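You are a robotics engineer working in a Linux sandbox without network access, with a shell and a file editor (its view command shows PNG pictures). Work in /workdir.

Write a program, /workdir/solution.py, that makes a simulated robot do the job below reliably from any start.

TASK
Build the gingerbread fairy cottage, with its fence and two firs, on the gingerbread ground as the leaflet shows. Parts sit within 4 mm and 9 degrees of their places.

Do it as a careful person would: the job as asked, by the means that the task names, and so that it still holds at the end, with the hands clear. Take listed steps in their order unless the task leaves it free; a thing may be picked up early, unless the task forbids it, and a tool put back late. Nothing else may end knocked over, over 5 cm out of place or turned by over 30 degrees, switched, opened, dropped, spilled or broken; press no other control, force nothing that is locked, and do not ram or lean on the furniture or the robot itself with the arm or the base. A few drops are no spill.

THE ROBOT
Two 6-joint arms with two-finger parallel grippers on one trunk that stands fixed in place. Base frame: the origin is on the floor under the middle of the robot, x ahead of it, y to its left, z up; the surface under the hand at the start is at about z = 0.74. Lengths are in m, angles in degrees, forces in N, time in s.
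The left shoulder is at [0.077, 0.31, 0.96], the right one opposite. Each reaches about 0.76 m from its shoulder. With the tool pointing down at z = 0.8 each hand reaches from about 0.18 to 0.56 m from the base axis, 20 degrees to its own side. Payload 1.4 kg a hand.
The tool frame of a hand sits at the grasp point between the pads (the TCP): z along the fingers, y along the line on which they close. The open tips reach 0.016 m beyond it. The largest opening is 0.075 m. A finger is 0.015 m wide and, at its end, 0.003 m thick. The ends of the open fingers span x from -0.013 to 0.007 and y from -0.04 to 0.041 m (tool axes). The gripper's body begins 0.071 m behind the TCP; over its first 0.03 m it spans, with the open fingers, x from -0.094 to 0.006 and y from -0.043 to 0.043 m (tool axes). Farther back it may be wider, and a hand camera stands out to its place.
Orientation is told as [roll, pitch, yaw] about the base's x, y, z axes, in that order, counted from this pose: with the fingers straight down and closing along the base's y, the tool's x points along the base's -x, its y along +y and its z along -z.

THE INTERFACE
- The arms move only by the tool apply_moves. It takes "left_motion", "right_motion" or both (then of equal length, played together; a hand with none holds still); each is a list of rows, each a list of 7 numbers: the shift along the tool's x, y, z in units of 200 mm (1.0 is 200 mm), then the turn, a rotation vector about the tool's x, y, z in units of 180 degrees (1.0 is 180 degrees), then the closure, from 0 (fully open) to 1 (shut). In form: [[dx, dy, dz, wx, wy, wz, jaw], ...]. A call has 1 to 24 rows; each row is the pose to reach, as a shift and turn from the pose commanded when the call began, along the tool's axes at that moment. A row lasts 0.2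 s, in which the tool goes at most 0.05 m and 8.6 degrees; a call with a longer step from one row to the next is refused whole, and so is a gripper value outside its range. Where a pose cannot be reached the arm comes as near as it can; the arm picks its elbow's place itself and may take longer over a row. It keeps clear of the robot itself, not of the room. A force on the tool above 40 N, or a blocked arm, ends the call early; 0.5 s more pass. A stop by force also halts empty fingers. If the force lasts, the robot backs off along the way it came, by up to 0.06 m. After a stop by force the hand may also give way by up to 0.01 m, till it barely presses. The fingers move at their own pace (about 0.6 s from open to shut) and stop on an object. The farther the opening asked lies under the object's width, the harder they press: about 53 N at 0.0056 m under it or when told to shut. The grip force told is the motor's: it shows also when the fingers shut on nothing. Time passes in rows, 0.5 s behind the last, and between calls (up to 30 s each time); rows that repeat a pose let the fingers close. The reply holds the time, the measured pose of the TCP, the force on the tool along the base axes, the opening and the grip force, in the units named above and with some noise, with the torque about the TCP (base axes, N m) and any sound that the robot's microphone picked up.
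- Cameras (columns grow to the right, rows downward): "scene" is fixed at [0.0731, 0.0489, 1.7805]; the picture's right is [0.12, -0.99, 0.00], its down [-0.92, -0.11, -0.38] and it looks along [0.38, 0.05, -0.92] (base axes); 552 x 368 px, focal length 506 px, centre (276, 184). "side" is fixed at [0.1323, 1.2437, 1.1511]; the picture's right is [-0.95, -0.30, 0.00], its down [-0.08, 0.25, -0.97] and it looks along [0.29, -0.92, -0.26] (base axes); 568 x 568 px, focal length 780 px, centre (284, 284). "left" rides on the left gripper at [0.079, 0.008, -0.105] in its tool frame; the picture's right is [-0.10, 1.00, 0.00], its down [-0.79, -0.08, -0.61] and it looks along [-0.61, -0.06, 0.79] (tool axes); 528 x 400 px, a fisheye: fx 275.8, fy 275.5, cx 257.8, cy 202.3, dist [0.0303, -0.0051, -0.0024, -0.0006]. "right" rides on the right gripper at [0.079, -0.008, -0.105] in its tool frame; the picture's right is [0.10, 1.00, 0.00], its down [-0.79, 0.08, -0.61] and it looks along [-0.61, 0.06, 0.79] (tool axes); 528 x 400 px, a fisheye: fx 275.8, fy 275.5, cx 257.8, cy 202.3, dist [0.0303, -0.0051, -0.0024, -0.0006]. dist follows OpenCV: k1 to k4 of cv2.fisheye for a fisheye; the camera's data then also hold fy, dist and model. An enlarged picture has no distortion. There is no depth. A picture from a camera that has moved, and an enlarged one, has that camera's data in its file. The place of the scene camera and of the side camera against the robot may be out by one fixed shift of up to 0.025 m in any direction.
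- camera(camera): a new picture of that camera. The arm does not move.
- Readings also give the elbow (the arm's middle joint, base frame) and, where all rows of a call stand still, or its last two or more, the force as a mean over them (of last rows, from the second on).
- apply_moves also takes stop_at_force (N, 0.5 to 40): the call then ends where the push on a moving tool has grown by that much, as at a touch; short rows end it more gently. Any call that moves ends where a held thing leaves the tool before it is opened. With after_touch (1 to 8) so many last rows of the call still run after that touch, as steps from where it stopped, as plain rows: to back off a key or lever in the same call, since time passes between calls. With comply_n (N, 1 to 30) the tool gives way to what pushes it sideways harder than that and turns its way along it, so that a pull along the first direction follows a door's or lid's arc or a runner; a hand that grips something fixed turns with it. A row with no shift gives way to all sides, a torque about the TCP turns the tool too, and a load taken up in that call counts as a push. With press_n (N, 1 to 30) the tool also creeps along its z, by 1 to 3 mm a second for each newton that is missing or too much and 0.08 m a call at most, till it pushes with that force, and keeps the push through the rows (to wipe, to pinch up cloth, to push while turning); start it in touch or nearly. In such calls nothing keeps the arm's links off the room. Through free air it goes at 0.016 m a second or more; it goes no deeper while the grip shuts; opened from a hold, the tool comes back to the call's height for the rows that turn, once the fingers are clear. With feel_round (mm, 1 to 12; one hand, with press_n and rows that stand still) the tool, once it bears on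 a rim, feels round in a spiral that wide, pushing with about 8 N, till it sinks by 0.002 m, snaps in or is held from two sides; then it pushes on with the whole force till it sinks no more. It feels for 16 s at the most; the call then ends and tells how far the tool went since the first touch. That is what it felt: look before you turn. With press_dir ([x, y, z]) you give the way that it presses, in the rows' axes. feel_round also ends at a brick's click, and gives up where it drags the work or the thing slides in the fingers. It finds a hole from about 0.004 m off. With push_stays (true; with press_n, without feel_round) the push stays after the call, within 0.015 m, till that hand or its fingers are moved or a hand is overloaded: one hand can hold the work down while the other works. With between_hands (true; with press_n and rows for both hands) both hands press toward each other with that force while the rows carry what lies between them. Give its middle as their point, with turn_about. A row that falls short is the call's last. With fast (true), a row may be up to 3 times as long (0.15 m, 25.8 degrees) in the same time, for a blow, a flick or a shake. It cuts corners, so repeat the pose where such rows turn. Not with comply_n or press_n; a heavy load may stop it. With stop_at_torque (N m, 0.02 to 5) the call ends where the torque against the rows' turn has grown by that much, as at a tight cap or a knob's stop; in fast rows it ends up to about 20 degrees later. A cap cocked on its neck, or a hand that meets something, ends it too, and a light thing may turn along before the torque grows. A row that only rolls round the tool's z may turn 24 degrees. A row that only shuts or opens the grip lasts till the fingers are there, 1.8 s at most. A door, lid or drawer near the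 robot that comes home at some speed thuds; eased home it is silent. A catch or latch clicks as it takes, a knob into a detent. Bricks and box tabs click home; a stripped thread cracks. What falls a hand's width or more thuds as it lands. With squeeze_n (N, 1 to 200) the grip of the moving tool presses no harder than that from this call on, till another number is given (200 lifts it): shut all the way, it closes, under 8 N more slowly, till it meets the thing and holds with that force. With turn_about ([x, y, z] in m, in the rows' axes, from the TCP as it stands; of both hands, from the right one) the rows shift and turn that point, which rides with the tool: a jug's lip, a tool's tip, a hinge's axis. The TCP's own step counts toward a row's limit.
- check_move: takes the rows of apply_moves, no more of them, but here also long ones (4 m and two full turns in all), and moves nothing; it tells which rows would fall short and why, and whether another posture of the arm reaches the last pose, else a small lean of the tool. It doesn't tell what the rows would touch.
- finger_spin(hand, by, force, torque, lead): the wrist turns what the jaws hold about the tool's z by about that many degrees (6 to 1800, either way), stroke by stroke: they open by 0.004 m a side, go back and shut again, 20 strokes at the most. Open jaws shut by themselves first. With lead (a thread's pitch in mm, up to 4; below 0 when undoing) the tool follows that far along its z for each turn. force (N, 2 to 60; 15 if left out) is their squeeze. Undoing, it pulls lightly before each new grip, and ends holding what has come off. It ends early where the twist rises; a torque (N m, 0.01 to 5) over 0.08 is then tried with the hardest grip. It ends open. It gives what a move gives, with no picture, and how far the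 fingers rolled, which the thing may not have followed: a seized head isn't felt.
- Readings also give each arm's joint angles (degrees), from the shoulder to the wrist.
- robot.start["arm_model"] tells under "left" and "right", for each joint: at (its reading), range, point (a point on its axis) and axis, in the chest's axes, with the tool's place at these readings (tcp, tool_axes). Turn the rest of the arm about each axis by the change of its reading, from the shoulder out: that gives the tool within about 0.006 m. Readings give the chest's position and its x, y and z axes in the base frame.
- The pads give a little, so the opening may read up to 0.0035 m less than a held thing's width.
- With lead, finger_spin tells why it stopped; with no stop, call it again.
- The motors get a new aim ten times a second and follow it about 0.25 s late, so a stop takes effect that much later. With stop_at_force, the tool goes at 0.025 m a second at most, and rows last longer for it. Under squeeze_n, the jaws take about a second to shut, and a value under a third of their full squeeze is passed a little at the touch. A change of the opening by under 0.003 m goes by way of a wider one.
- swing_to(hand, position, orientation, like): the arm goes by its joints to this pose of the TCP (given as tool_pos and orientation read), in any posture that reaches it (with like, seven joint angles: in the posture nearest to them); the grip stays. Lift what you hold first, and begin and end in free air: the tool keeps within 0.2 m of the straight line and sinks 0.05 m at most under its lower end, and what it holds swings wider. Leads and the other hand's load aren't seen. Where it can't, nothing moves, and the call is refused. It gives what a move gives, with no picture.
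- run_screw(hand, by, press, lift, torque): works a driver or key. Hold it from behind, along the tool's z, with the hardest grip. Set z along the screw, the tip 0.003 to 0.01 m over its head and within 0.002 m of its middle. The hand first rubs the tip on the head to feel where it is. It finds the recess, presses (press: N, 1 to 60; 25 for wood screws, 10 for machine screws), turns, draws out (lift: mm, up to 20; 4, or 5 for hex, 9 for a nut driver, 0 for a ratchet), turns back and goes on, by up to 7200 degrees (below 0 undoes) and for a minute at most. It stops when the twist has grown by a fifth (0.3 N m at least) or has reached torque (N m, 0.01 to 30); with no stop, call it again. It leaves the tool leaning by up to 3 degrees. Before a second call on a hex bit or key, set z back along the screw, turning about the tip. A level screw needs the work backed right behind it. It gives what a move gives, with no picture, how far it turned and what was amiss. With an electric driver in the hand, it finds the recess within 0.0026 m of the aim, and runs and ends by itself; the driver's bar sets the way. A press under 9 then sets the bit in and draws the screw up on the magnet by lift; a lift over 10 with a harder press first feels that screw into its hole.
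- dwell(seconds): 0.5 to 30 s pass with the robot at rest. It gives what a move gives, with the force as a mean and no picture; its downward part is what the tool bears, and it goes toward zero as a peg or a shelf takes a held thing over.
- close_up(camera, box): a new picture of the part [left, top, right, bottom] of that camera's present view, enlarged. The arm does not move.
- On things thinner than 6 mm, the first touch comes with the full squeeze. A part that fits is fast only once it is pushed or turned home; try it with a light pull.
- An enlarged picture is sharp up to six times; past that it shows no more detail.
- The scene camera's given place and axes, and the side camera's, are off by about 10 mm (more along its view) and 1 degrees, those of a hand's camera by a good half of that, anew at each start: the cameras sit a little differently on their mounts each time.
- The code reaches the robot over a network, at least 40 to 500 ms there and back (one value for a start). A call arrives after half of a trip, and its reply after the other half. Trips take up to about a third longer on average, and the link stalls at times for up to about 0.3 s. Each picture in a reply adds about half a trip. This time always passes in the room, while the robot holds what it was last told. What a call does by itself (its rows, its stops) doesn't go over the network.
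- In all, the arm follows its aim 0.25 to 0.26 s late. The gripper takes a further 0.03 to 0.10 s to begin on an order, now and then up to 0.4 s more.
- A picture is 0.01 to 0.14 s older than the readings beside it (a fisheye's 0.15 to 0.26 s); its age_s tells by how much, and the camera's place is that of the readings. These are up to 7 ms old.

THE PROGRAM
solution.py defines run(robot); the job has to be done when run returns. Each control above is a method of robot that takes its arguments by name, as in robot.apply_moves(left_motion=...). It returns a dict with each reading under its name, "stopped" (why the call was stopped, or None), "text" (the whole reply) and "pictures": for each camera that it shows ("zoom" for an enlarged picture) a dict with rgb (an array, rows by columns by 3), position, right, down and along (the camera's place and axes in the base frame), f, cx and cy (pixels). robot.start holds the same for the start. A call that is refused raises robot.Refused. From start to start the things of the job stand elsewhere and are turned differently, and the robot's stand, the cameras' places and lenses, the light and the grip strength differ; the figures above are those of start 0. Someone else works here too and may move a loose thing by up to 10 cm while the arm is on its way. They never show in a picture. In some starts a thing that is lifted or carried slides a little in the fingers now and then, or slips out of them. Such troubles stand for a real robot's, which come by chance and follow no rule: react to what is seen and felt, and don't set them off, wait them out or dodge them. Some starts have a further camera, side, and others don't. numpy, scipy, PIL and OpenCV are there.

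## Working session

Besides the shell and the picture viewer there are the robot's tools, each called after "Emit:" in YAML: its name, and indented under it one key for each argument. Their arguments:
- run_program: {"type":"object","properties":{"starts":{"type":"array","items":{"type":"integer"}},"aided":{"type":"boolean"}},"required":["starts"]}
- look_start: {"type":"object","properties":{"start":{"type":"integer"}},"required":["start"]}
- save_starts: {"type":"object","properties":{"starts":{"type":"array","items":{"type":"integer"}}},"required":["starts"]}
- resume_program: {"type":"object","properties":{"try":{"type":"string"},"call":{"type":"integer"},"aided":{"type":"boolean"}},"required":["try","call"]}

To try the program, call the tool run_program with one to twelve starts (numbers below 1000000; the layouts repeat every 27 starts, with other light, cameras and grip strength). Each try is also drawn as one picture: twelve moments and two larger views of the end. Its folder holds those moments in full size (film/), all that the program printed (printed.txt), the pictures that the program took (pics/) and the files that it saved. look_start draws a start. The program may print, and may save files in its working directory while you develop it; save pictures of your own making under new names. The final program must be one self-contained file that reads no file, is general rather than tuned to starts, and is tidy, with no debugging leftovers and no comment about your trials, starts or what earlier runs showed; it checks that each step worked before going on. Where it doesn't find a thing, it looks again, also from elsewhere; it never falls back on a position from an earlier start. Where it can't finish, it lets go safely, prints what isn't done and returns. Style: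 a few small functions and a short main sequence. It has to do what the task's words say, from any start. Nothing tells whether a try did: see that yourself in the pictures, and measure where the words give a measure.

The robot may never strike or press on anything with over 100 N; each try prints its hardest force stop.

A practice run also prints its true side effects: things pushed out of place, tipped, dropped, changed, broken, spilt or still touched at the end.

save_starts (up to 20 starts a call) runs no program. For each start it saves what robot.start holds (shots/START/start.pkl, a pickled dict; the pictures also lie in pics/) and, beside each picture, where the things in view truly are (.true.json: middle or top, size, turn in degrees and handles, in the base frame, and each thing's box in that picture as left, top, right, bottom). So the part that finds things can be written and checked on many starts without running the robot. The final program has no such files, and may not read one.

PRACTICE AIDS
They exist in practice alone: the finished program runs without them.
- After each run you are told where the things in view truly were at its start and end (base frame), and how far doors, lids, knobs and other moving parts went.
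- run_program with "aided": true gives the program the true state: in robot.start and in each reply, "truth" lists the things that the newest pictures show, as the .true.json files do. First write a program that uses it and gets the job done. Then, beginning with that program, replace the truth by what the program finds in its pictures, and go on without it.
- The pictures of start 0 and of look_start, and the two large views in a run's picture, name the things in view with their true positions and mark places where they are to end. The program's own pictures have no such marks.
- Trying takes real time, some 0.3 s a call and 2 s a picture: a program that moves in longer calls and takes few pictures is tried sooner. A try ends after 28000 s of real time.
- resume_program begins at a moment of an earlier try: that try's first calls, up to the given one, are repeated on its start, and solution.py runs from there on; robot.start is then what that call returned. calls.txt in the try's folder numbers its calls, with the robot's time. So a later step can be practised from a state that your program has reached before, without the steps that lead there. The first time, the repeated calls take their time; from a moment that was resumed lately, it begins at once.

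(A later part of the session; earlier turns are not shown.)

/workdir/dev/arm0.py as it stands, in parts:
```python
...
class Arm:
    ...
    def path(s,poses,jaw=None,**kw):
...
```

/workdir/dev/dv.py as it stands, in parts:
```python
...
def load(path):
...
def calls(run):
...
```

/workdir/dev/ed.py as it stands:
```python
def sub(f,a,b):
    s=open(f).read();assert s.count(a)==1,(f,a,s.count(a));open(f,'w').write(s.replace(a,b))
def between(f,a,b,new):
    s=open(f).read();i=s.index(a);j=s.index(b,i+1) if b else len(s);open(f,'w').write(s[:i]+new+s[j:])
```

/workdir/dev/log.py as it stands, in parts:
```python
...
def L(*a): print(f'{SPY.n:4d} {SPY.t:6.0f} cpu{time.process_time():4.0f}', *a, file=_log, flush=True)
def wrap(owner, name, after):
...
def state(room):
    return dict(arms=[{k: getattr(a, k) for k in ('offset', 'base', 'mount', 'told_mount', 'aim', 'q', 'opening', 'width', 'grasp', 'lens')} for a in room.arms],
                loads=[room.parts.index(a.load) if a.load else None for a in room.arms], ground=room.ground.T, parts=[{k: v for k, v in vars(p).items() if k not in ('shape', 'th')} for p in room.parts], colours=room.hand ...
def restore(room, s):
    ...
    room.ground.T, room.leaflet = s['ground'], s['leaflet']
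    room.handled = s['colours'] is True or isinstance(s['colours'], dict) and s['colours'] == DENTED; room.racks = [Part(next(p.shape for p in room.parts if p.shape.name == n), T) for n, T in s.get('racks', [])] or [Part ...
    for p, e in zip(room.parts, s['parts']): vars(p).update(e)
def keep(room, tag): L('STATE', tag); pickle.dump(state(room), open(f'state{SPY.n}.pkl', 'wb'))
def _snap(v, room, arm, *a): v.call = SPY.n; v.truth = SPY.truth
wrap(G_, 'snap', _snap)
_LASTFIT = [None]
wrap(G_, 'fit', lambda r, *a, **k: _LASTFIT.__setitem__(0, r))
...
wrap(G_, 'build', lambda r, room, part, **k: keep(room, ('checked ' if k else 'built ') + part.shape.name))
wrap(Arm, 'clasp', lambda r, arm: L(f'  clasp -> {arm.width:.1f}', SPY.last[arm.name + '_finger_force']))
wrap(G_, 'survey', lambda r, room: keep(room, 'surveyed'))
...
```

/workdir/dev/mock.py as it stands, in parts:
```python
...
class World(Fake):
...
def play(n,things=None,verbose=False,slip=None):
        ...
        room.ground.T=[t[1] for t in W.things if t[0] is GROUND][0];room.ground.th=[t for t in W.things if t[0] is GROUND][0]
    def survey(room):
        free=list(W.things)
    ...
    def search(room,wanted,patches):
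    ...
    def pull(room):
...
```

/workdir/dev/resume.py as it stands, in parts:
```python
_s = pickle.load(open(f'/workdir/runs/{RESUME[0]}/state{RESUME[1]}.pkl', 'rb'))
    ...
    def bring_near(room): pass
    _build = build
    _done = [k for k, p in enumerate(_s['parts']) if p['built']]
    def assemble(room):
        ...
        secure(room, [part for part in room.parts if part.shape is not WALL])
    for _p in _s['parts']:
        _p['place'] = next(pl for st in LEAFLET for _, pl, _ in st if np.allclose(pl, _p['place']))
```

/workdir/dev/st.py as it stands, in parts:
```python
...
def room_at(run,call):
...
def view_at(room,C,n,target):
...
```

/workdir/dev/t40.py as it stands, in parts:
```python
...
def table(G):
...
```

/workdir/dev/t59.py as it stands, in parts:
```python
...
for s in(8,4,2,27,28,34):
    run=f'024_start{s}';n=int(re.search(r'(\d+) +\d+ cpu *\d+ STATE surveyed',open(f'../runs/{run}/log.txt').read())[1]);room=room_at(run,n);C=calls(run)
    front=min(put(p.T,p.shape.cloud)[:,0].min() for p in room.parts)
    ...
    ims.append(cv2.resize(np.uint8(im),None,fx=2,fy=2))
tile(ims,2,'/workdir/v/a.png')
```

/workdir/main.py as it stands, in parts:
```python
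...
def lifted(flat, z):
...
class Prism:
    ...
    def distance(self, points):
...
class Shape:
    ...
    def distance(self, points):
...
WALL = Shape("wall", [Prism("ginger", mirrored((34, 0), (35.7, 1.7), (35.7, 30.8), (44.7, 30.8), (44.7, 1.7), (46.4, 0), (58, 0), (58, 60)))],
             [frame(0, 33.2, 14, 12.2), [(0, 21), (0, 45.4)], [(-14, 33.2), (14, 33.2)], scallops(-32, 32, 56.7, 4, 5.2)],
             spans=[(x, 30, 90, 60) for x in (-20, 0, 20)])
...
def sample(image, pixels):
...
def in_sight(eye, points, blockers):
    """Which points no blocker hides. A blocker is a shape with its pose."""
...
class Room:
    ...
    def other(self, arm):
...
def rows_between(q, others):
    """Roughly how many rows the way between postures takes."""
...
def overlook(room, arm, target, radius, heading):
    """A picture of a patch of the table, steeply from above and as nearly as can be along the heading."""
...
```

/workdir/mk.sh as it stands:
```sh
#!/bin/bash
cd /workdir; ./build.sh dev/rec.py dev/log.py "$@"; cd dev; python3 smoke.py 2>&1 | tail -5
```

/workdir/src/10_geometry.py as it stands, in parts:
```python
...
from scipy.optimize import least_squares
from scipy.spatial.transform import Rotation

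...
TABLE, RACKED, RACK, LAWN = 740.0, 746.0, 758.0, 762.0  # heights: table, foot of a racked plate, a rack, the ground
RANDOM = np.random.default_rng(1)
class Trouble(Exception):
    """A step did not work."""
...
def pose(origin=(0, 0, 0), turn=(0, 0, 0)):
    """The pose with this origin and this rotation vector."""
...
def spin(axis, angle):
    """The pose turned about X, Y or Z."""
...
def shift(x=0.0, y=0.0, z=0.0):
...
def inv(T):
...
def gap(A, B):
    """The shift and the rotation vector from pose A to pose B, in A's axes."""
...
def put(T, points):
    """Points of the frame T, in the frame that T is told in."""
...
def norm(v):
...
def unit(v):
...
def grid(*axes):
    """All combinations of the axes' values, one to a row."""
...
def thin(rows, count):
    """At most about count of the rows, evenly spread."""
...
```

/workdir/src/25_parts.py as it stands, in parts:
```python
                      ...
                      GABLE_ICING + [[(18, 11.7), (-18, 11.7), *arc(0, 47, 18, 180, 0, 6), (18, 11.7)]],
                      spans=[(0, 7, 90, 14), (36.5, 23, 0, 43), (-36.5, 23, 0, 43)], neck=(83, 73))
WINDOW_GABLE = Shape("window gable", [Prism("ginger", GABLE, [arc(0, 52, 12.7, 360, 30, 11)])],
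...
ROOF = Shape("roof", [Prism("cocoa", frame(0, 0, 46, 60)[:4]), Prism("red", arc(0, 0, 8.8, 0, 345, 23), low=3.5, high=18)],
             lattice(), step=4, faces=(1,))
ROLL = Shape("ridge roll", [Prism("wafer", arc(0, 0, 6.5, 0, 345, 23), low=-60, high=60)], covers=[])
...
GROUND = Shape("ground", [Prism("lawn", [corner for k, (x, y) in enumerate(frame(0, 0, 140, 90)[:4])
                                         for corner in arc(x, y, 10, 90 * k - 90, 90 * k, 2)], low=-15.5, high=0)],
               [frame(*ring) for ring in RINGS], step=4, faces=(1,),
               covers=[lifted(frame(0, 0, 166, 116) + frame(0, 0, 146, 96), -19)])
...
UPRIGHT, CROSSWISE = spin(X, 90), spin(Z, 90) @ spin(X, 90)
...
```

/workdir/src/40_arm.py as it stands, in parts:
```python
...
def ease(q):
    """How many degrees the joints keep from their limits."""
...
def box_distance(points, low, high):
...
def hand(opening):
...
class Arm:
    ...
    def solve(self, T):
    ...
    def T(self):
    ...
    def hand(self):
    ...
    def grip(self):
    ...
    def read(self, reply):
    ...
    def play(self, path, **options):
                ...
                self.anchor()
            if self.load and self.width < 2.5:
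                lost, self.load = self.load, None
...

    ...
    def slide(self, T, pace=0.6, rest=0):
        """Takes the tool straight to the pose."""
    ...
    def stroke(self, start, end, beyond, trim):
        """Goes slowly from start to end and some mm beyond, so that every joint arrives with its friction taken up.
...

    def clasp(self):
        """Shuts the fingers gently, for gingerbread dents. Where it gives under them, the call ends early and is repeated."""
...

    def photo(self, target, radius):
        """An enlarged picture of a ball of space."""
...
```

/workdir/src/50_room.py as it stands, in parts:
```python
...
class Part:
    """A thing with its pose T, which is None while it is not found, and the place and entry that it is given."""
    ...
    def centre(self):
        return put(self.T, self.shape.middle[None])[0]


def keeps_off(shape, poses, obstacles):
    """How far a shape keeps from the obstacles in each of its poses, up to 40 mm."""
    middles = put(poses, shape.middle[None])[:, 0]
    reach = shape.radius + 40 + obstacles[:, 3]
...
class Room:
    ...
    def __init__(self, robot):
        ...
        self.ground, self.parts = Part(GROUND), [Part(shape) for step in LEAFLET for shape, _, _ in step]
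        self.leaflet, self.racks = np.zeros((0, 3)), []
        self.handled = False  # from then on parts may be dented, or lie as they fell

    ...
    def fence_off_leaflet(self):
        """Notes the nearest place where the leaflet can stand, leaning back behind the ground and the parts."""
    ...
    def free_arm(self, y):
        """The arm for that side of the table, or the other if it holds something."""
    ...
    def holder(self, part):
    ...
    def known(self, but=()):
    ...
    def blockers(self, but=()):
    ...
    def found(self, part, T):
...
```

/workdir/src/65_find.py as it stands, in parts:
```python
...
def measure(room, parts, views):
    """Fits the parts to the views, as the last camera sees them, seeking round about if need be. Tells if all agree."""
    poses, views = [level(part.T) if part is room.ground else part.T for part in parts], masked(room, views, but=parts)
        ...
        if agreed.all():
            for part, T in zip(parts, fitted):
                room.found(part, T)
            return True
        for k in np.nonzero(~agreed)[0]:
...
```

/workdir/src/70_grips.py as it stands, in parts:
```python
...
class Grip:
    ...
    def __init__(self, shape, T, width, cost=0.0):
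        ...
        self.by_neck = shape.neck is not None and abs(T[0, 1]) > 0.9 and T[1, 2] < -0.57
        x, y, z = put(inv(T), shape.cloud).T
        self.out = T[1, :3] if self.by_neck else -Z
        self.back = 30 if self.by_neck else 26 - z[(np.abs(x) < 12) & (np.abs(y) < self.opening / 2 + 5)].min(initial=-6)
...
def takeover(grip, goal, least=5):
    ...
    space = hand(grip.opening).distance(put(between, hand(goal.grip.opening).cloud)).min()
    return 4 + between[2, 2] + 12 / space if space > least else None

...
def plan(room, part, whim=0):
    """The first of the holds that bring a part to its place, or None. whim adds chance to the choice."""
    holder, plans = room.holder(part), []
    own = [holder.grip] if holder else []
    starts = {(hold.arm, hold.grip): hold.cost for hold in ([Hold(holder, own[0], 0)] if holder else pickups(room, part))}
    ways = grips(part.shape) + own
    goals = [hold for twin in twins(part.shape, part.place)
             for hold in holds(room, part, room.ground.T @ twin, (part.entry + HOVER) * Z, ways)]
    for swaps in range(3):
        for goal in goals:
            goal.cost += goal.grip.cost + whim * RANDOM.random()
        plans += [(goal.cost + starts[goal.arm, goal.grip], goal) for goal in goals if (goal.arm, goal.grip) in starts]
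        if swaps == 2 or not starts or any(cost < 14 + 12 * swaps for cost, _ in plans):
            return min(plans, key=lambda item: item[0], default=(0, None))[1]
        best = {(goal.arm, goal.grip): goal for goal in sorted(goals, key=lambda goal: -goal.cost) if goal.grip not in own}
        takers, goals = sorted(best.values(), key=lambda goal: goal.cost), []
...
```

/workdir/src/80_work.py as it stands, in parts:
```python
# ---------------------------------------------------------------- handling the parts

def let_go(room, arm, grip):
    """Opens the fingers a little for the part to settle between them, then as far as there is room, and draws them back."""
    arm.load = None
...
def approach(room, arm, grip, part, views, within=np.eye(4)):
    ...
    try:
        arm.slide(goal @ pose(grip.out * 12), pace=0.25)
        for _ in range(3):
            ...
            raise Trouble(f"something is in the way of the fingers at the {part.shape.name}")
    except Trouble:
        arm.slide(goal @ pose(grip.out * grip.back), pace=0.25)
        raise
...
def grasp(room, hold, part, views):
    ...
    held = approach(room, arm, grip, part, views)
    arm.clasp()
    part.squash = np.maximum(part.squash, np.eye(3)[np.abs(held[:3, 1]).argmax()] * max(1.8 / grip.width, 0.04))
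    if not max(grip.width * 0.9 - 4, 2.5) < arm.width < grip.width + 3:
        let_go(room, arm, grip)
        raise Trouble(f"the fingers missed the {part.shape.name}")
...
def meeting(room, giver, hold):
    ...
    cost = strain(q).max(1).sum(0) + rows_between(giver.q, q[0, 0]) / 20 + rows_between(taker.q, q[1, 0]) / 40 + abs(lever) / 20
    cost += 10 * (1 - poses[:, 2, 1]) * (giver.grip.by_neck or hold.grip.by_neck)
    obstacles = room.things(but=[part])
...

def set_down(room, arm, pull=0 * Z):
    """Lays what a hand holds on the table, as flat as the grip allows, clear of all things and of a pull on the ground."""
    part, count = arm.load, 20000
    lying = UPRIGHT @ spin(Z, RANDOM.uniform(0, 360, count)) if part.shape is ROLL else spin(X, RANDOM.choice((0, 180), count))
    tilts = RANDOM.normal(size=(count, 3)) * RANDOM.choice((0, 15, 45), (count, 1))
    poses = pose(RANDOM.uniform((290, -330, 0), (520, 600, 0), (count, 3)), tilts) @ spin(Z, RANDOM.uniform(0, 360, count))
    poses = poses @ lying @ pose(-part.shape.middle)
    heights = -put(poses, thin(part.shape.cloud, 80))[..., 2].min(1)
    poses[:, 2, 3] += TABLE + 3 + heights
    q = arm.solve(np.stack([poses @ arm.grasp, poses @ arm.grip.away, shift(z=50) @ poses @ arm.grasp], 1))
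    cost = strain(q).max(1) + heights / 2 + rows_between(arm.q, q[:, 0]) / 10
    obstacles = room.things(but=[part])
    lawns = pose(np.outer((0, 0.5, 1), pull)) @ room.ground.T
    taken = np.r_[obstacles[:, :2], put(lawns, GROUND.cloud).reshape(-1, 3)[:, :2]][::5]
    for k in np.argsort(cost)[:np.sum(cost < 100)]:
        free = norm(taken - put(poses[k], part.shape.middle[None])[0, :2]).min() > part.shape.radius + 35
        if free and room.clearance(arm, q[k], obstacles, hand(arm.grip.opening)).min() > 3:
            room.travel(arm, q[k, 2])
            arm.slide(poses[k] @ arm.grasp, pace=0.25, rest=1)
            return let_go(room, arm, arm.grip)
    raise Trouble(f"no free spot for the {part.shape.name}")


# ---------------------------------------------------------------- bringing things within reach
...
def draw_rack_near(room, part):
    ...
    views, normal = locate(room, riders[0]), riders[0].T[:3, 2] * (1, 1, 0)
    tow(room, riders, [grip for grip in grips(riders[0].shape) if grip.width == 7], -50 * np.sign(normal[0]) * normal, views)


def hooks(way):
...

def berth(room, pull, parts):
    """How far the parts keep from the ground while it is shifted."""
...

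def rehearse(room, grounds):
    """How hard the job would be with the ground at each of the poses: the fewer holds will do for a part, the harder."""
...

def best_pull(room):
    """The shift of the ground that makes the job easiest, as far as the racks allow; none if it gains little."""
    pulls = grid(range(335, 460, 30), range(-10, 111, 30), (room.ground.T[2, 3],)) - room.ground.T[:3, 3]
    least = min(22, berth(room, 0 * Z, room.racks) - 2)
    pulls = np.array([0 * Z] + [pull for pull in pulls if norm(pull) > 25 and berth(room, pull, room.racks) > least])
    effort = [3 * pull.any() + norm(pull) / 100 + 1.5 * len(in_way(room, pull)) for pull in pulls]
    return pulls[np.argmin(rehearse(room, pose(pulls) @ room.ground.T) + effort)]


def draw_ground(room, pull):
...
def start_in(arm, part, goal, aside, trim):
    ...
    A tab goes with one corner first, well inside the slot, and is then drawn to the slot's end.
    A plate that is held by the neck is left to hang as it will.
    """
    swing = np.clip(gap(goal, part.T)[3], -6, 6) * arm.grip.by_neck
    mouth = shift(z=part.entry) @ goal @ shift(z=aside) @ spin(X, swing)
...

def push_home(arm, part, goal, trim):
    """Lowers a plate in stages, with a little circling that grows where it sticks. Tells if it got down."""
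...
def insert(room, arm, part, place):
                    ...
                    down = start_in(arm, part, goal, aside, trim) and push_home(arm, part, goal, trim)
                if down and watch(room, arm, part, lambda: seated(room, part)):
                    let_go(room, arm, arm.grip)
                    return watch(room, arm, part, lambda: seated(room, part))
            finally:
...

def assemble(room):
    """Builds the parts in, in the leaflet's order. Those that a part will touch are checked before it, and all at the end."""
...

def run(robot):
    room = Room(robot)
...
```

```bash
cd /workdir && python3 - <<'E'
exec(open('dev/ed.py').read())
W,G,R,F,A,P='src/80_work.py','src/70_grips.py','src/50_room.py','src/65_find.py','src/40_arm.py','src/25_parts.py'
# A
sub(W,'''                if down and watch(room, arm, part, lambda: seated(room, part)):
                    let_go(room, arm, arm.grip)
''','''                if down:
                    watch(room, arm, part, lambda: seated(room, part))
                if down and seated(room, part):
                    let_go(room, arm, arm.grip)
''')
# B, G
between(W,'    swing = np.clip(gap(goal, part.T)[3], -6, 6)','def push_home','''    swing = np.clip(gap(goal, part.T)[3], -9, 9) * arm.grip.by_shoulders
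    first, steps = shift(z=part.entry) @ goal @ shift(z=aside) @ spin(X, swing), None
    if part.place[2, 3] < 0:
        foot = part.shape.prisms[0].loops[0]
        half = foot[foot[:, 1] == 0, 0].max()
        tilt = min(np.degrees(2.2 / half), 3.5)
        ways = {end: first @ shift(end * (half - 1.5)) @ spin(Z, -end * tilt) @ shift(-end * half) for end in (1, -1)}
        end = max(ways, key=lambda end: min(8, ease(arm.solve(np.array([np.eye(4), shift(z=10)]) @ ways[end] @ arm.grasp)).min()))
        first, steps = ways[end], pose(np.array([(3.5, -4, 0), (3.5, -4.5, 0), (3, -5.5, 0)]) * (end, 1, 1))
    arm.slide(shift(z=10) @ first @ arm.grasp)
    _, miss = arm.stroke(shift(z=9) @ first @ arm.grasp, first @ arm.grasp, 4, trim)
    trim += 0.6 * miss
    if steps is not None:
        arm.play(arm.solve(first @ steps @ arm.grasp) + trim)
    return (first - part.T)[2, 3] > 2.5


''')
sub(W,"A plate that is held by the neck is left to hang as it will.","A gable that is held by the shoulders is left to hang as it will.")
sub(W,"(giver.grip.by_neck or hold.grip.by_neck)","(giver.grip.by_shoulders or hold.grip.by_shoulders)")
# C
s=open(P).read().replace('neck=(83, 73)','neck=(87.5, 73)');open(P,'w').write(s)
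between(W,'''        arm.slide(goal @ pose(grip.out * 12), pace=0.25)''','''    except Trouble:
        arm.slide(goal''','''        near = goal @ pose(grip.out * 8 * grip.by_shoulders)
        arm.slide(near @ pose(grip.out * 12), pace=0.25)
        for _ in range(3):
            passed, miss = arm.stroke(near @ pose(grip.out * 10), near, 1.5, trim)
            if passed > -1.5 and norm(np.cross(gap(near, arm.T)[:3], grip.out)) < 2:
                break
            trim += 0.8 * miss
        if grip.by_shoulders and passed > -3.5:
            passed, _ = arm.stroke(near, goal, 1, trim)
        if passed < -3.5 - grip.by_neck:
            raise Trouble(f"something is in the way of the fingers at the {part.shape.name}")
''')
sub(G,'''        x, y, z = put(inv(T), shape.cloud).T
''','''        self.by_shoulders = self.by_neck and width > 60  # a gable only just fits between the fingers, and swings there
        x, y, z = put(inv(T), shape.cloud).T
''')
# D
between(A,'    def clasp(self):','    def photo','''    def clasp(self, width):
        """Shuts the fingers gently and only a little beyond the width, for the parts crush. Tells if they hold something.

        Where a part gives under them, the call ends early and is repeated.
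        """
        self.opening = max(min(width - 3.3, 0.89 * width), 4)
        for _ in range(3):
            with contextlib.suppress(Trouble):
                self.play([self.aim] * 8, squeeze_n=7)
                break
        return self.squeeze > 1.5 and self.width < width + 3

''')
sub(A,"if self.load and self.width < 2.5:","if self.load and self.squeeze < 1:")
between(W,'    arm.clasp()\n','        let_go(room, arm, grip)\n        raise','''    part.squash = np.maximum(part.squash, np.eye(3)[np.abs(held[:3, 1]).argmax()] * max(1.8 / grip.width, 0.04))
    if not arm.clasp(grip.width):
''')
# H
sub(G,"    own = [holder.grip] if holder else []\n    starts = {(hold.arm, hold.grip): hold.cost for hold in ([Hold(holder, own[0], 0)] if holder else pickups(room, part))}\n",
"    own = [holder.grip] if holder else []\n    starts = {(hold.arm, hold.grip): hold.cost for hold in ([Hold(holder, own[0], 0)] if holder else pickups(room, part))}\n")
sub(G,'''    for swaps in range(3):
        for goal in goals:
            goal.cost += goal.grip.cost + whim * RANDOM.random()
''','''    for goal in goals:
        goal.cost += 4 * whim * (goal.grip in own)
    for swaps in range(3):
        for goal in goals:
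            goal.cost += goal.grip.cost + whim * RANDOM.random()
''')
sub(G,'''whim adds chance to the choice."""''','''whim adds chance, and weighs against the present grip."""''')
sub(G,"return 4 + between[2, 2] + 12 / space if","return 4 + between[2, 2] + 2 * between[1, 1] ** 2 + 12 / space if")
# ground first in measure
sub(F,'''            for part, T in zip(parts, fitted):
                room.found(part, T)
''','''            for part, T in zip(parts[::-1], fitted[::-1]):
                room.found(part, T)
''')
sub(F,'''"""Fits the parts to the views, as the last camera sees them, seeking round about if need be. Tells if all agree."""''',
'''"""Fits the parts, with the ground last, to the views as the last camera sees them, seeking if need be. Tells if all agree."""''')
# F
sub(R,'''        self.leaflet, self.racks = np.zeros((0, 3)), []
''','''        self.leaflet = self.racks = self.boards = np.zeros((0, 3))  # points on them
        self.table = None  # the corners of the part of it that is known
''')
between(F,'def survey(room):',None,'''def marble(room, spot):
    """Points on the marble boards round a spot of the table; they are bluer than the wood."""
    view = overlook(room, room.free_arm(spot[1]), spot, 200, 0)
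    points = spot + grid(range(-70, 151, 8), range(-170, 171, 8), (0,))
    pixels = view.pixels(put(inv(view.T), points))
    shown = (box_distance(pixels, 2, np.subtract(view.layers.shape[1::-1], 3)) < 0) & in_sight(view.T[:3, 3], points, view.hands + room.blockers())
    warmth = sample(cv2.GaussianBlur(view.layers[..., :2].sum(2), (0, 0), 3), pixels[None, shown])[0]
    return points[shown][warmth < np.percentile(warmth, 70) - 0.24]


def points_on(parts):
    return np.concatenate([put(part.T, thin(part.shape.cloud, 60)) for part in parts] + [np.zeros((0, 3))])


def survey(room):
    """Finds all the parts, and notes the racks, the boards and how far the table is sure to reach."""
    search(room, room.parts, PATCHES)
    room.fence_off_leaflet()
    everything = points_on([room.ground, *room.parts])[:, :2]
    room.table = everything.min(0), everything.max(0)
    room.racks = points_on(part for part in room.parts if part.shape not in (ROOF, ROLL))
    room.boards = points_on(part for part in room.parts if part.shape in (ROOF, ROLL) and not part.on_table)
    for side in 1, -1:
        with contextlib.suppress(Trouble):
            room.boards = np.r_[room.boards, marble(room, np.array([room.table[0][0] + 90, room.ground.T[1, 3] + 200 * side, TABLE + 8]))]
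    room.handled = True
''')
sub(R,'''        return put(self.T, self.shape.middle[None])[0]
''','''        return put(self.T, self.shape.middle[None])[0]

    @property
    def on_table(self):
        return put(self.T, self.shape.cloud)[:, 2].min() < TABLE + 4
''')
between(W,'def berth(','def rehearse','''def berth(room, pull, points):
    """How far the points keep from the ground while it is shifted."""
    local = put(inv(pose(np.outer(np.linspace(0.1, 1, 10), pull)) @ room.ground.T), points)
    return box_distance(local[..., :2], (-160, -110), (160, 110)).min(initial=100)


def in_way(room, pull):
    loose = [part for part in room.parts if part.shape in (ROOF, ROLL) and part.on_table]
    return [part for part in loose if pull.any() and berth(room, pull, points_on([part])) < 10]


''')
between(W,'def best_pull','    effort = ','''def best_pull(room):
    """The shift of the ground that makes the job easiest, as far as table, racks and boards allow; none if it gains little."""
    x, y = room.ground.T[:2, 3]
    pulls = grid(np.arange(max(335, room.table[0][0] + 70), 470, 25) - x, np.arange(-160, 161, 20), (0,))
    least = [min(wanted, berth(room, 0 * Z, points) - 2) for wanted, points in ((22, room.racks), (6, room.boards))]
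    pulls = [pull for pull in pulls if norm(pull) > 25 and -20 < y + pull[1] < 130 and
             berth(room, pull, room.racks) > least[0] and berth(room, pull - 20 * unit(pull), room.boards) > least[1]]
    pulls = np.array([0 * Z] + thin(pulls, 25))
''')
sub(W,'''    tow(room, riders, [grip for grip in grips(riders[0].shape) if grip.width == 7], -50 * np.sign(normal[0]) * normal, views)
''','''    tow(room, riders, [grip for grip in grips(riders[0].shape) if grip.width == 7], -50 * np.sign(normal[0]) * normal, views)
    room.racks = np.r_[room.racks, points_on(riders)]
''')
between(W,'def set_down','\n\n# ------','''def set_down(room, arm, pull=0 * Z):
    """Lays what a hand holds on the table, as flat as the grip allows, clear of all things and of a pull on the ground."""
    part, count, outline = arm.load, 20000, thin(arm.load.shape.cloud, 80)
    lying = UPRIGHT @ spin(Z, RANDOM.uniform(0, 360, count)) if part.shape is ROLL else spin(X, RANDOM.choice((0, 180), count))
    tilts = RANDOM.normal(size=(count, 3)) * RANDOM.choice((0, 15, 45), (count, 1))
    poses = pose(lifted(RANDOM.uniform(*room.table, (count, 2)), 0), tilts) @ spin(Z, RANDOM.uniform(0, 360, count))
    poses = poses @ lying @ pose(-part.shape.middle)
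    points = put(poses, outline)
    lawns = put(pose(np.outer((0, 0.5, 1), pull)) @ room.ground.T, GROUND.cloud).reshape(-1, 3)
    taken = np.r_[points_on(room.known(but=[part])), room.racks, lawns]
    space, to_board = (KDTree(np.r_[things[:, :2], [(0, 0)]]).query(points[..., :2])[0].min(1) for things in (taken, room.boards))
    poses[:, 2, 3] += TABLE + 3 + 8 * (to_board < 10) - points[..., 2].min(1)
    q = arm.solve(np.stack([poses @ arm.grasp, poses @ arm.grip.away, shift(z=50) @ poses @ arm.grasp], 1))
    cost = strain(q).max(1) + np.ptp(points[..., 2], axis=1) / 4 + rows_between(arm.q, q[:, 0]) / 10 + 15 * (to_board < 30)
    cost += 2 * np.maximum(40 - space, 0) + 3 * np.maximum(box_distance(points[..., :2], *room.table).max(1), 0) + 100 * (space < 20)
    obstacles = room.things(but=[part])
    for k in np.argsort(cost)[:np.sum(cost < 100)]:
        if room.clearance(arm, q[k], obstacles, hand(arm.grip.opening)).min() > 3:
            room.travel(arm, q[k, 2])
            arm.slide(poses[k] @ arm.grasp, pace=0.25, rest=1)
            return let_go(room, arm, arm.grip)
    raise Trouble(f"no free spot for the {part.shape.name}")
''')
sub('src/10_geometry.py','from scipy.spatial.transform','from scipy.spatial import KDTree\nfrom scipy.spatial.transform')
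# log state
sub('dev/log.py',", racks=[(p.shape.name, p.T) for p in room.racks])",", racks=room.racks, boards=room.boards, table=room.table)")
between('dev/log.py',"; room.racks = [Part(next(","    for p, e in zip(room.parts, s['parts'])","\n")
sub('dev/log.py',"vars(p).update(e)\n","""vars(p).update(e)
    if 'table' in s: room.racks, room.boards, room.table = s['racks'], s['boards'], s['table']
    elif room.parts[0].T is not None:
        room.racks = points_on(Part(next(p.shape for p in room.parts if p.shape.name == n), T) for n, T in s['racks']); e = points_on([room.ground, *room.parts])[:, :2]; e = np.r_[e, room.racks[:, :2]]; room.table = e.min(0), e.max(0)
""")
sub('dev/log.py',"wrap(Arm, 'clasp', lambda r, arm: L(f'  clasp -> {arm.width:.1f}'","wrap(Arm, 'clasp', lambda r, arm, w: L(f'  clasp {w:.0f} -> {arm.width:.1f}'")
E
grep -n "def thin" -A4 src/10_geometry.py; grep -n "racks" dev/mock.py dev/t4*.py; cat dev/st.py; grep -n "def survey2" -A10 dev/mock.py; grep -n "width\|force" dev/mock.py dev/fake.py | head -20
```

```text
88:def thin(rows, count):
89-    """At most about count of the rows, evenly spread."""
90-    return rows[::max(1, round(len(rows) / count))]
91-
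92-
dev/mock.py:58:        survey(room);room.racks=[Part(p.shape,p.T) for p in room.parts if p.shape not in(ROOF,ROLL)]
dev/t42.py:9:    room.fence_off_leaflet();room.racks=[Part(p.shape,p.T) for p in room.parts if p.shape not in(ROOF,ROLL)];allot(room);return room
from fake import *
import collections
np.set_printoptions(precision=1,suppress=True,linewidth=220)
def room_at(run,call):
    s=pickle.load(open(f'/workdir/runs/{run}/state{call}.pkl','rb'));room=M.Room(Fake(0))
    for a,d,k in zip(room.arms,s['arms'],s['loads']): a.__dict__.update(d);a.load=None if k is None else room.parts[k]
    room.ground.T,room.leaflet,room.handled=s['ground'],s['leaflet'],s['colours'] is True or s['colours']==DENTED
    for p,e in zip(room.parts,s['parts']):
        vars(p).update(e)
        if p.place is not None: p.place=next(pl for st in LEAFLET for _,pl,_ in st if np.allclose(pl,p.place))
    return room
def view_at(room,C,n,target):
    p=pic(C[n]);arm=room.arms[C[n][1]['camera']=='right'];arm.load=None;arm.note(camera_pose(p)@inv(arm.told_mount))
    v=View(p,arm.T@arm.mount,np.array(target),[(hand(75),arm.T)],DENTED if room.handled else COLOURS);v.rgb=p['rgb'];return v
57:    def survey2(room):
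58-        survey(room);room.racks=[Part(p.shape,p.T) for p in room.parts if p.shape not in(ROOF,ROLL)]
59-    M.learn_arms,M.survey,M.measure,M.search=learn,survey2,measure,search
60-    if not hasattr(M,'plan0'): M.plan0=M.plan
61-    def plan(room,part,*a,**k):
62-        h=M.plan0(room,part,*a,**k);x=h;t=part.shape.name[:4]+':'
63-        while isinstance(x,Hold): t+=f'{x.arm.name[0].upper()}{x.grip.width:.0f}';x=x.then
64-        notes.append(t+(f'({h.cost:.0f})' if h else 'none'));return h
65-    if not hasattr(M,'seated0'): M.seated0=M.seated
66-    def seated(room,part):
67-        T=part.T
dev/mock.py:32:        r=s.reply();r[h+'_finger_force']=6*(h in s.held);return r
dev/mock.py:63:        while isinstance(x,Hold): t+=f'{x.arm.name[0].upper()}{x.grip.width:.0f}';x=x.then
dev/fake.py:14:            r[h+'_tool_pos']=s.T[h][:3,3]/1e3;r[h+'_orientation']=Rotation.from_matrix((s.T[h]@inv(DOWN))[:3,:3]).as_euler('xyz',degrees=True);r[h+'_width']=s.w[h];r[h+'_contact_force']=[0,0,0];r[h+'_finger_force']=0
```

```bash
cd /workdir && python3 - <<'E'
exec(open('dev/ed.py').read())
W='src/80_work.py'
between(W,'def assemble(room):','def run(robot)','''def touches(part, other):
    return part.shape.distance(put(inv(part.place) @ other.place, other.shape.cloud)).min() < 3


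def uppermost(room):
    """The parts that are built in and bear no other, but for the walls, which cannot come loose."""
    built = [part for part in room.parts if part.built]
    return [part for k, part in enumerate(built) if part.shape is not WALL and not any(touches(later, part) for later in built[k + 1:])]


def assemble(room):
    """Builds the parts in, in the leaflet's order. Those that a part will rest on are checked before it, and all at the end."""
    for part in room.parts:
        if not part.built:
            secure(room, [other for other in uppermost(room) if touches(part, other)])
            build(room, part)
    secure(room, uppermost(room))


''')
between('dev/resume.py',"    _build = build\n","    for _p in _s['parts']:","")
sub('dev/st.py',"    return room\n","    if 'table' in s: room.racks,room.boards,room.table=s['racks'],s['boards'],s['table']\n    return room\n")
E
sed -n 1,60p dev/mock.py; cat dev/fake.py | tail -12
```

```text
"runs main.py's logic on a kinematic world with true poses instead of vision"
from fake import *
import traceback
class World(Fake):
    def __init__(s,n,things=None):
        super().__init__(n);s.things=[[a,b] for a,b in (things or truths(n))];s.held={};s.bumps={};s.pics=0;s.slip=None
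    def apply_moves(s,**kw):
        h='left' if 'left_motion' in kw else 'right';T0=s.T[h];w0=s.w[h];rows=np.array(kw[h+'_motion']);jaw=rows[-1,6]
        super().apply_moves(**kw);T=T0@nudge(rows[:,:6]*(200,200,200,180,180,180))
        assert ease(joints(1 if h=='left' else -1,T)).min()>-1.5,'limit'
        if h in s.held and 75*(1-jaw)>s.held[h][2]+1:
            th=s.held.pop(h)[0]
            if not s.held and th[0] not in (ROOF,ROLL): th[1]=shift(z=4)@th[1]
        elif h not in s.held and 75*(1-jaw)<min(5,w0*1e3-.5):
            for th in s.things:
                if th[0] is GROUND: continue
                x,y,z=put(inv(s.T[h])@th[1],np.r_[th[0].cloud,np.concatenate(th[0].edges)[:,0]]).T;m=(abs(x)<8)&(z<15.5)&(z>-15)&(abs(y)<w0*500+3)
                if m.sum()>1: s.held[h]=(th,inv(s.T[h])@th[1],np.ptp(y[m])-1.5)
        g=[t for t in s.things if t[0] is GROUND][0];tip=lambda T:put(T,grid((0,),(-39,39),(16,)))
        low=tip(T0)[:,2].argmin()
        if w0>.07 and tip(T0)[low,2]<757 and tip(s.T[h])[low,2]<757 and GROUND.prisms[0].rim(put(inv(g[1]),tip(T0)[low][None]))[0]<0 and norm((s.T[h]-T0)[:2,3])>6: g[1]=pose((s.T[h]-T0)[:3,3]*(1,1,0))@g[1]
        if h not in s.held and abs(w0*1e3-19)<.5 and abs((s.T[h]-T0)[2,3])<2 and norm((s.T[h]-T0)[:2,3])>20 and s.T[h][2,3]<830:
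            near=[t for t in s.things if t[0] not in(GROUND,ROOF,ROLL) and norm(t[1][:2,3]-T0[:2,3])<200 and t[1][2,3]<748]
            for t in near: t[1]=pose((s.T[h]-T0)[:3,3]*(1,1,0))@t[1]
        if h in s.held:
            th,rel,w=s.held[h];th[1]=s.T[h]@rel;s.w[h]=w/1e3
            if s.slip and s.slip(s,th): del s.held[h];s.w[h]=0
        for th in s.things:
            if th[0] is GROUND or h in s.held and th is s.held[h][0]: continue
            d=keeps_off(hand(round(s.w[h]*1e3)),T,lifted(put(th[1],th[0].cloud),0)).min()
            if d<-1.5: s.bumps[h[0]+'>'+th[0].name]=min(round(d,1),s.bumps.get(h[0]+'>'+th[0].name,0))
        r=s.reply();r[h+'_finger_force']=6*(h in s.held);return r
    def close_up(s,camera,box):
        r=super().close_up(camera,box);r['pictures']['zoom']['rgb']=np.zeros((8,8,3),np.uint8);s.pics+=1;return r
M.LAG=M.LAG*0;M.STICK=M.STICK*0
def play(n,things=None,verbose=False,slip=None):
    W=World(n,things);W.slip=slip;notes=[]
    def learn(room,lead):
        room.ground.T=[t[1] for t in W.things if t[0] is GROUND][0];room.ground.th=[t for t in W.things if t[0] is GROUND][0]
    def survey(room):
        free=list(W.things)
        for p in room.parts:
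            k=[k for k,t in enumerate(free) if t[0] is p.shape][0];p.th=free.pop(k);room.found(p,p.th[1]);p.th[1]=p.T
        room.fence_off_leaflet()
    def measure(room,parts,views):
        for p in parts:
            if norm(gap(p.T,p.th[1])[:3])>40: return False
        for p in parts: room.found(p,p.th[1])
        return True
    def search(room,wanted,patches):
        for p in wanted: room.found(p,p.th[1])
    if not hasattr(M,'allot0'): M.allot0=M.allot
    def allot(room):
        M.allot0(room)
        for p in room.parts: p.th=min((t for t in W.things if t[0] is p.shape),key=lambda t:norm(t[1][:3,3]-p.T[:3,3]))
    M.glimpse=lambda r:0
    def survey2(room):
        survey(room);room.racks=[Part(p.shape,p.T) for p in room.parts if p.shape not in(ROOF,ROLL)]
    M.learn_arms,M.survey,M.measure,M.search=learn,survey2,measure,search
    if not hasattr(M,'plan0'): M.plan0=M.plan
    def camera(s,camera): return {'pictures':{camera:s.start['pictures'][camera]}}
    def apply_moves(s,**kw):
        for h in s.w:
            if h+'_motion' in kw:
                rows=np.array(kw[h+'_motion']);assert 1<=len(rows)<=24
                T=s.T[h]@nudge(np.r_[np.zeros((1,6)),rows[:,:6]]*(200,200,200,180,180,180));g=gap(T[:-1],T[1:])
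                assert norm(g[:,:3]).max()<50 and norm(g[:,3:]).max()<8.6,g
                s.T[h]=T[-1];s.w[h]=.075*(1-rows[-1,6]);s.t+=.2*len(rows)+.8
        return s.reply()
    def close_up(s,camera,box):
        C=s.T[camera]@s.mount[camera];s.t+=2.5
        return {'pictures':{'zoom':dict(rgb=np.zeros((528,528,3),np.uint8),f=600,cx=264,cy=264,position=C[:3,3]/1e3,right=C[:3,0],down=C[:3,1],along=C[:3,2])}}
```

```bash
cd /workdir && python3 - <<'E'
exec(open('dev/ed.py').read())
K='dev/mock.py'
sub(K,"elif h not in s.held and 75*(1-jaw)<min(5,w0*1e3-.5):","elif h not in s.held and 'squeeze_n' in kw:")
between(K,"    def survey2(room):","    if not hasattr(M,'plan0')","""    if not hasattr(M,'survey0'): M.survey0=M.survey
    def survey2(room):
        survey(room);M.survey0(room)
    M.marble=lambda room,spot:true_boards(n)
    M.learn_arms,M.survey,M.measure,M.search=learn,survey2,measure,search
""")
open('dev/fake.py','a').write('''
def true_boards(n):
    things={t['name']:t for cam in('scene','side') if os.path.exists(f'/workdir/shots/{n}/pics/000_{cam}.true.json') for t in json.load(open(f'/workdir/shots/{n}/pics/000_{cam}.true.json'))['things'] if 'board' in t['name']}
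    return np.concatenate([np.zeros((0,3))]+[put(pose(np.array(t['centre'])*1e3)@spin(Z,t['yaw']),grid(np.arange(-.5,.51,.05)*t['size'][0]*1e3,np.arange(-.5,.51,.1)*t['size'][1]*1e3,(4,))) for t in things.values()])
''')
sub('dev/t42.py',"room.fence_off_leaflet();room.racks=[Part(p.shape,p.T) for p in room.parts if p.shape not in(ROOF,ROLL)];allot","M.search=lambda *a:0;M.marble=lambda *a:true_boards(n);survey(room);allot")
E
head -8 dev/fake.py | cut -c1-200; ./mk.sh; cat > dev/t60.py <<'E'
"marble detection on the survey's overviews"
from st import *
import glob
ims=[]
for run in sys.argv[1:]:
    log=open(f'/workdir/runs/{run}/log.txt').read().split('\n')
    a,b=[int(l.split()[0]) for l in log if 'STATE learnt' in l or 'STATE surveyed' in l]
    room=room_at(run,b);C=calls(run);e=points_on([room.ground,*room.parts])[:,:2];front=e[:,0].min()
    for side in 1,-1:
        spot=np.array([front+90,room.ground.T[1,3]+200*side,748]);best=None
        for n in range(a+1,b+1):
            if C[n][0]=='close_up':
                v=view_at(room,C,n,spot);px=v.pixels(put(inv(v.T),spot+grid((-70,0,150),(-170,0,170),(0,))));sz=v.layers.shape[1::-1]
                sc=np.sum(box_distance(px,0,sz)<0)
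                if best is None or sc>best[0]: best=sc,v
        v=best[1];M.overlook=lambda *a:v;P=M.marble(room,spot);im=np.ascontiguousarray(v.rgb).copy()
        for p in v.pixels(put(inv(v.T),P)): cv2.circle(im,tuple(map(int,p)),3,(255,0,255),-1)
        cv2.polylines(im,[np.int32(v.pixels(put(inv(v.T),spot+np.array([(-70,-170,0),(150,-170,0),(150,170,0),(-70,170,0)]))))],1,(255,255,0),2)
        ims.append(cv2.resize(im,(330,330))[...,::-1])
cv2.imwrite('/workdir/v/a.png',np.vstack([np.hstack(ims[k:k+4]) for k in range(0,len(ims),4)]))
E
cd dev; python3 t60.py 024_start2 024_start4 024_start8 024_start27 024_start28 024_start34
```

```text
"kinematic stand-in for the robot: checks rows, gives blank pictures"
from dv import *
class Refused(Exception): pass
class Fake:
    Refused=Refused
    def __init__(s,n):
        s.start=pickle.load(open(f'/workdir/shots/{n}/start.pkl','rb'));s.t=0;s.T={};s.w={'left':.075,'right':.075};s.mount={};s.calls=0
        for h in s.w:
end t=46 calls=17 cpu=3 built=0 
```

View /workdir/v/a.png

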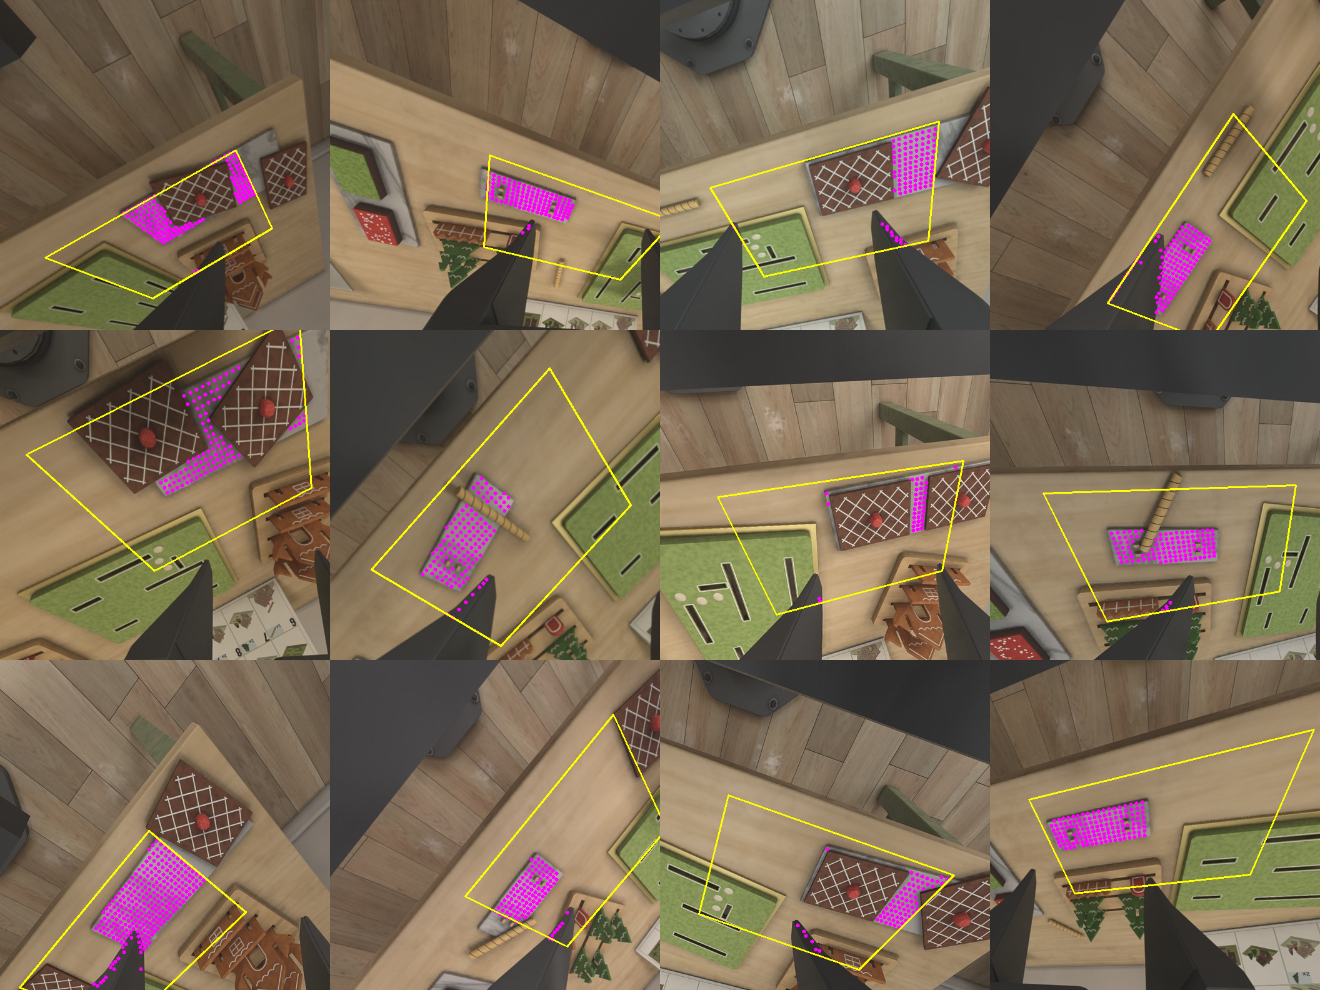

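```bash
cd /workdir && python3 - <<'E'
exec(open('dev/ed.py').read())
F='src/65_find.py'
between(F,'def marble(','def points_on','''def marble(room, spot):
    """Points on the marble boards round a spot of the table; they are bluer than the wood, and about as bright."""
    view = overlook(room, room.free_arm(spot[1]), spot, 200, 0)
    points = spot + grid(range(-70, 151, 8), range(-170, 171, 8), (0,))
    layers = sample(cv2.GaussianBlur(view.layers, (0, 0), 3), view.pixels(put(inv(view.T), points))[None])[0]
    shown = (layers[:, 2] > np.percentile(layers[:, 2], 70) - 0.2) & in_sight(view.T[:3, 3], points, view.hands + room.blockers())
    warmth = layers[shown, :2].sum(1)
    return points[shown][warmth < np.percentile(warmth, 70) - 0.24]


''')
E
./mk.sh; cd dev; python3 t60.py 024_start2 024_start4 024_start8 024_start27 024_start28 024_start34; (python3 t42.py 0 1 2 3 4 5 6 > /tmp/a.txt 2>&1 & python3 t42.py 7 8 9 10 11 12 13 > /tmp/b.txt 2>&1; wait); cat /tmp/a.txt /tmp/b.txt | grep -v "^    " | cut -c1-260
```

```text
end t=46 calls=17 cpu=4 built=0 
Traceback (most recent call last):
  File "/workdir/dev/t42.py", line 26, in <module>
  File "/workdir/dev/t42.py", line 9, in setup
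  File "/workdir/main.py", line 1201, in survey
  File "/workdir/dev/t42.py", line 9, in <lambda>
  File "/workdir/dev/fake.py", line 32, in true_boards
NameError: name 'os' is not defined. Did you forget to import 'os'?
Traceback (most recent call last):
  File "/workdir/dev/t42.py", line 26, in <module>
  File "/workdir/dev/t42.py", line 9, in setup
  File "/workdir/main.py", line 1201, in survey
  File "/workdir/dev/t42.py", line 9, in <lambda>
  File "/workdir/dev/fake.py", line 32, in true_boards
NameError: name 'os' is not defined. Did you forget to import 'os'?
```

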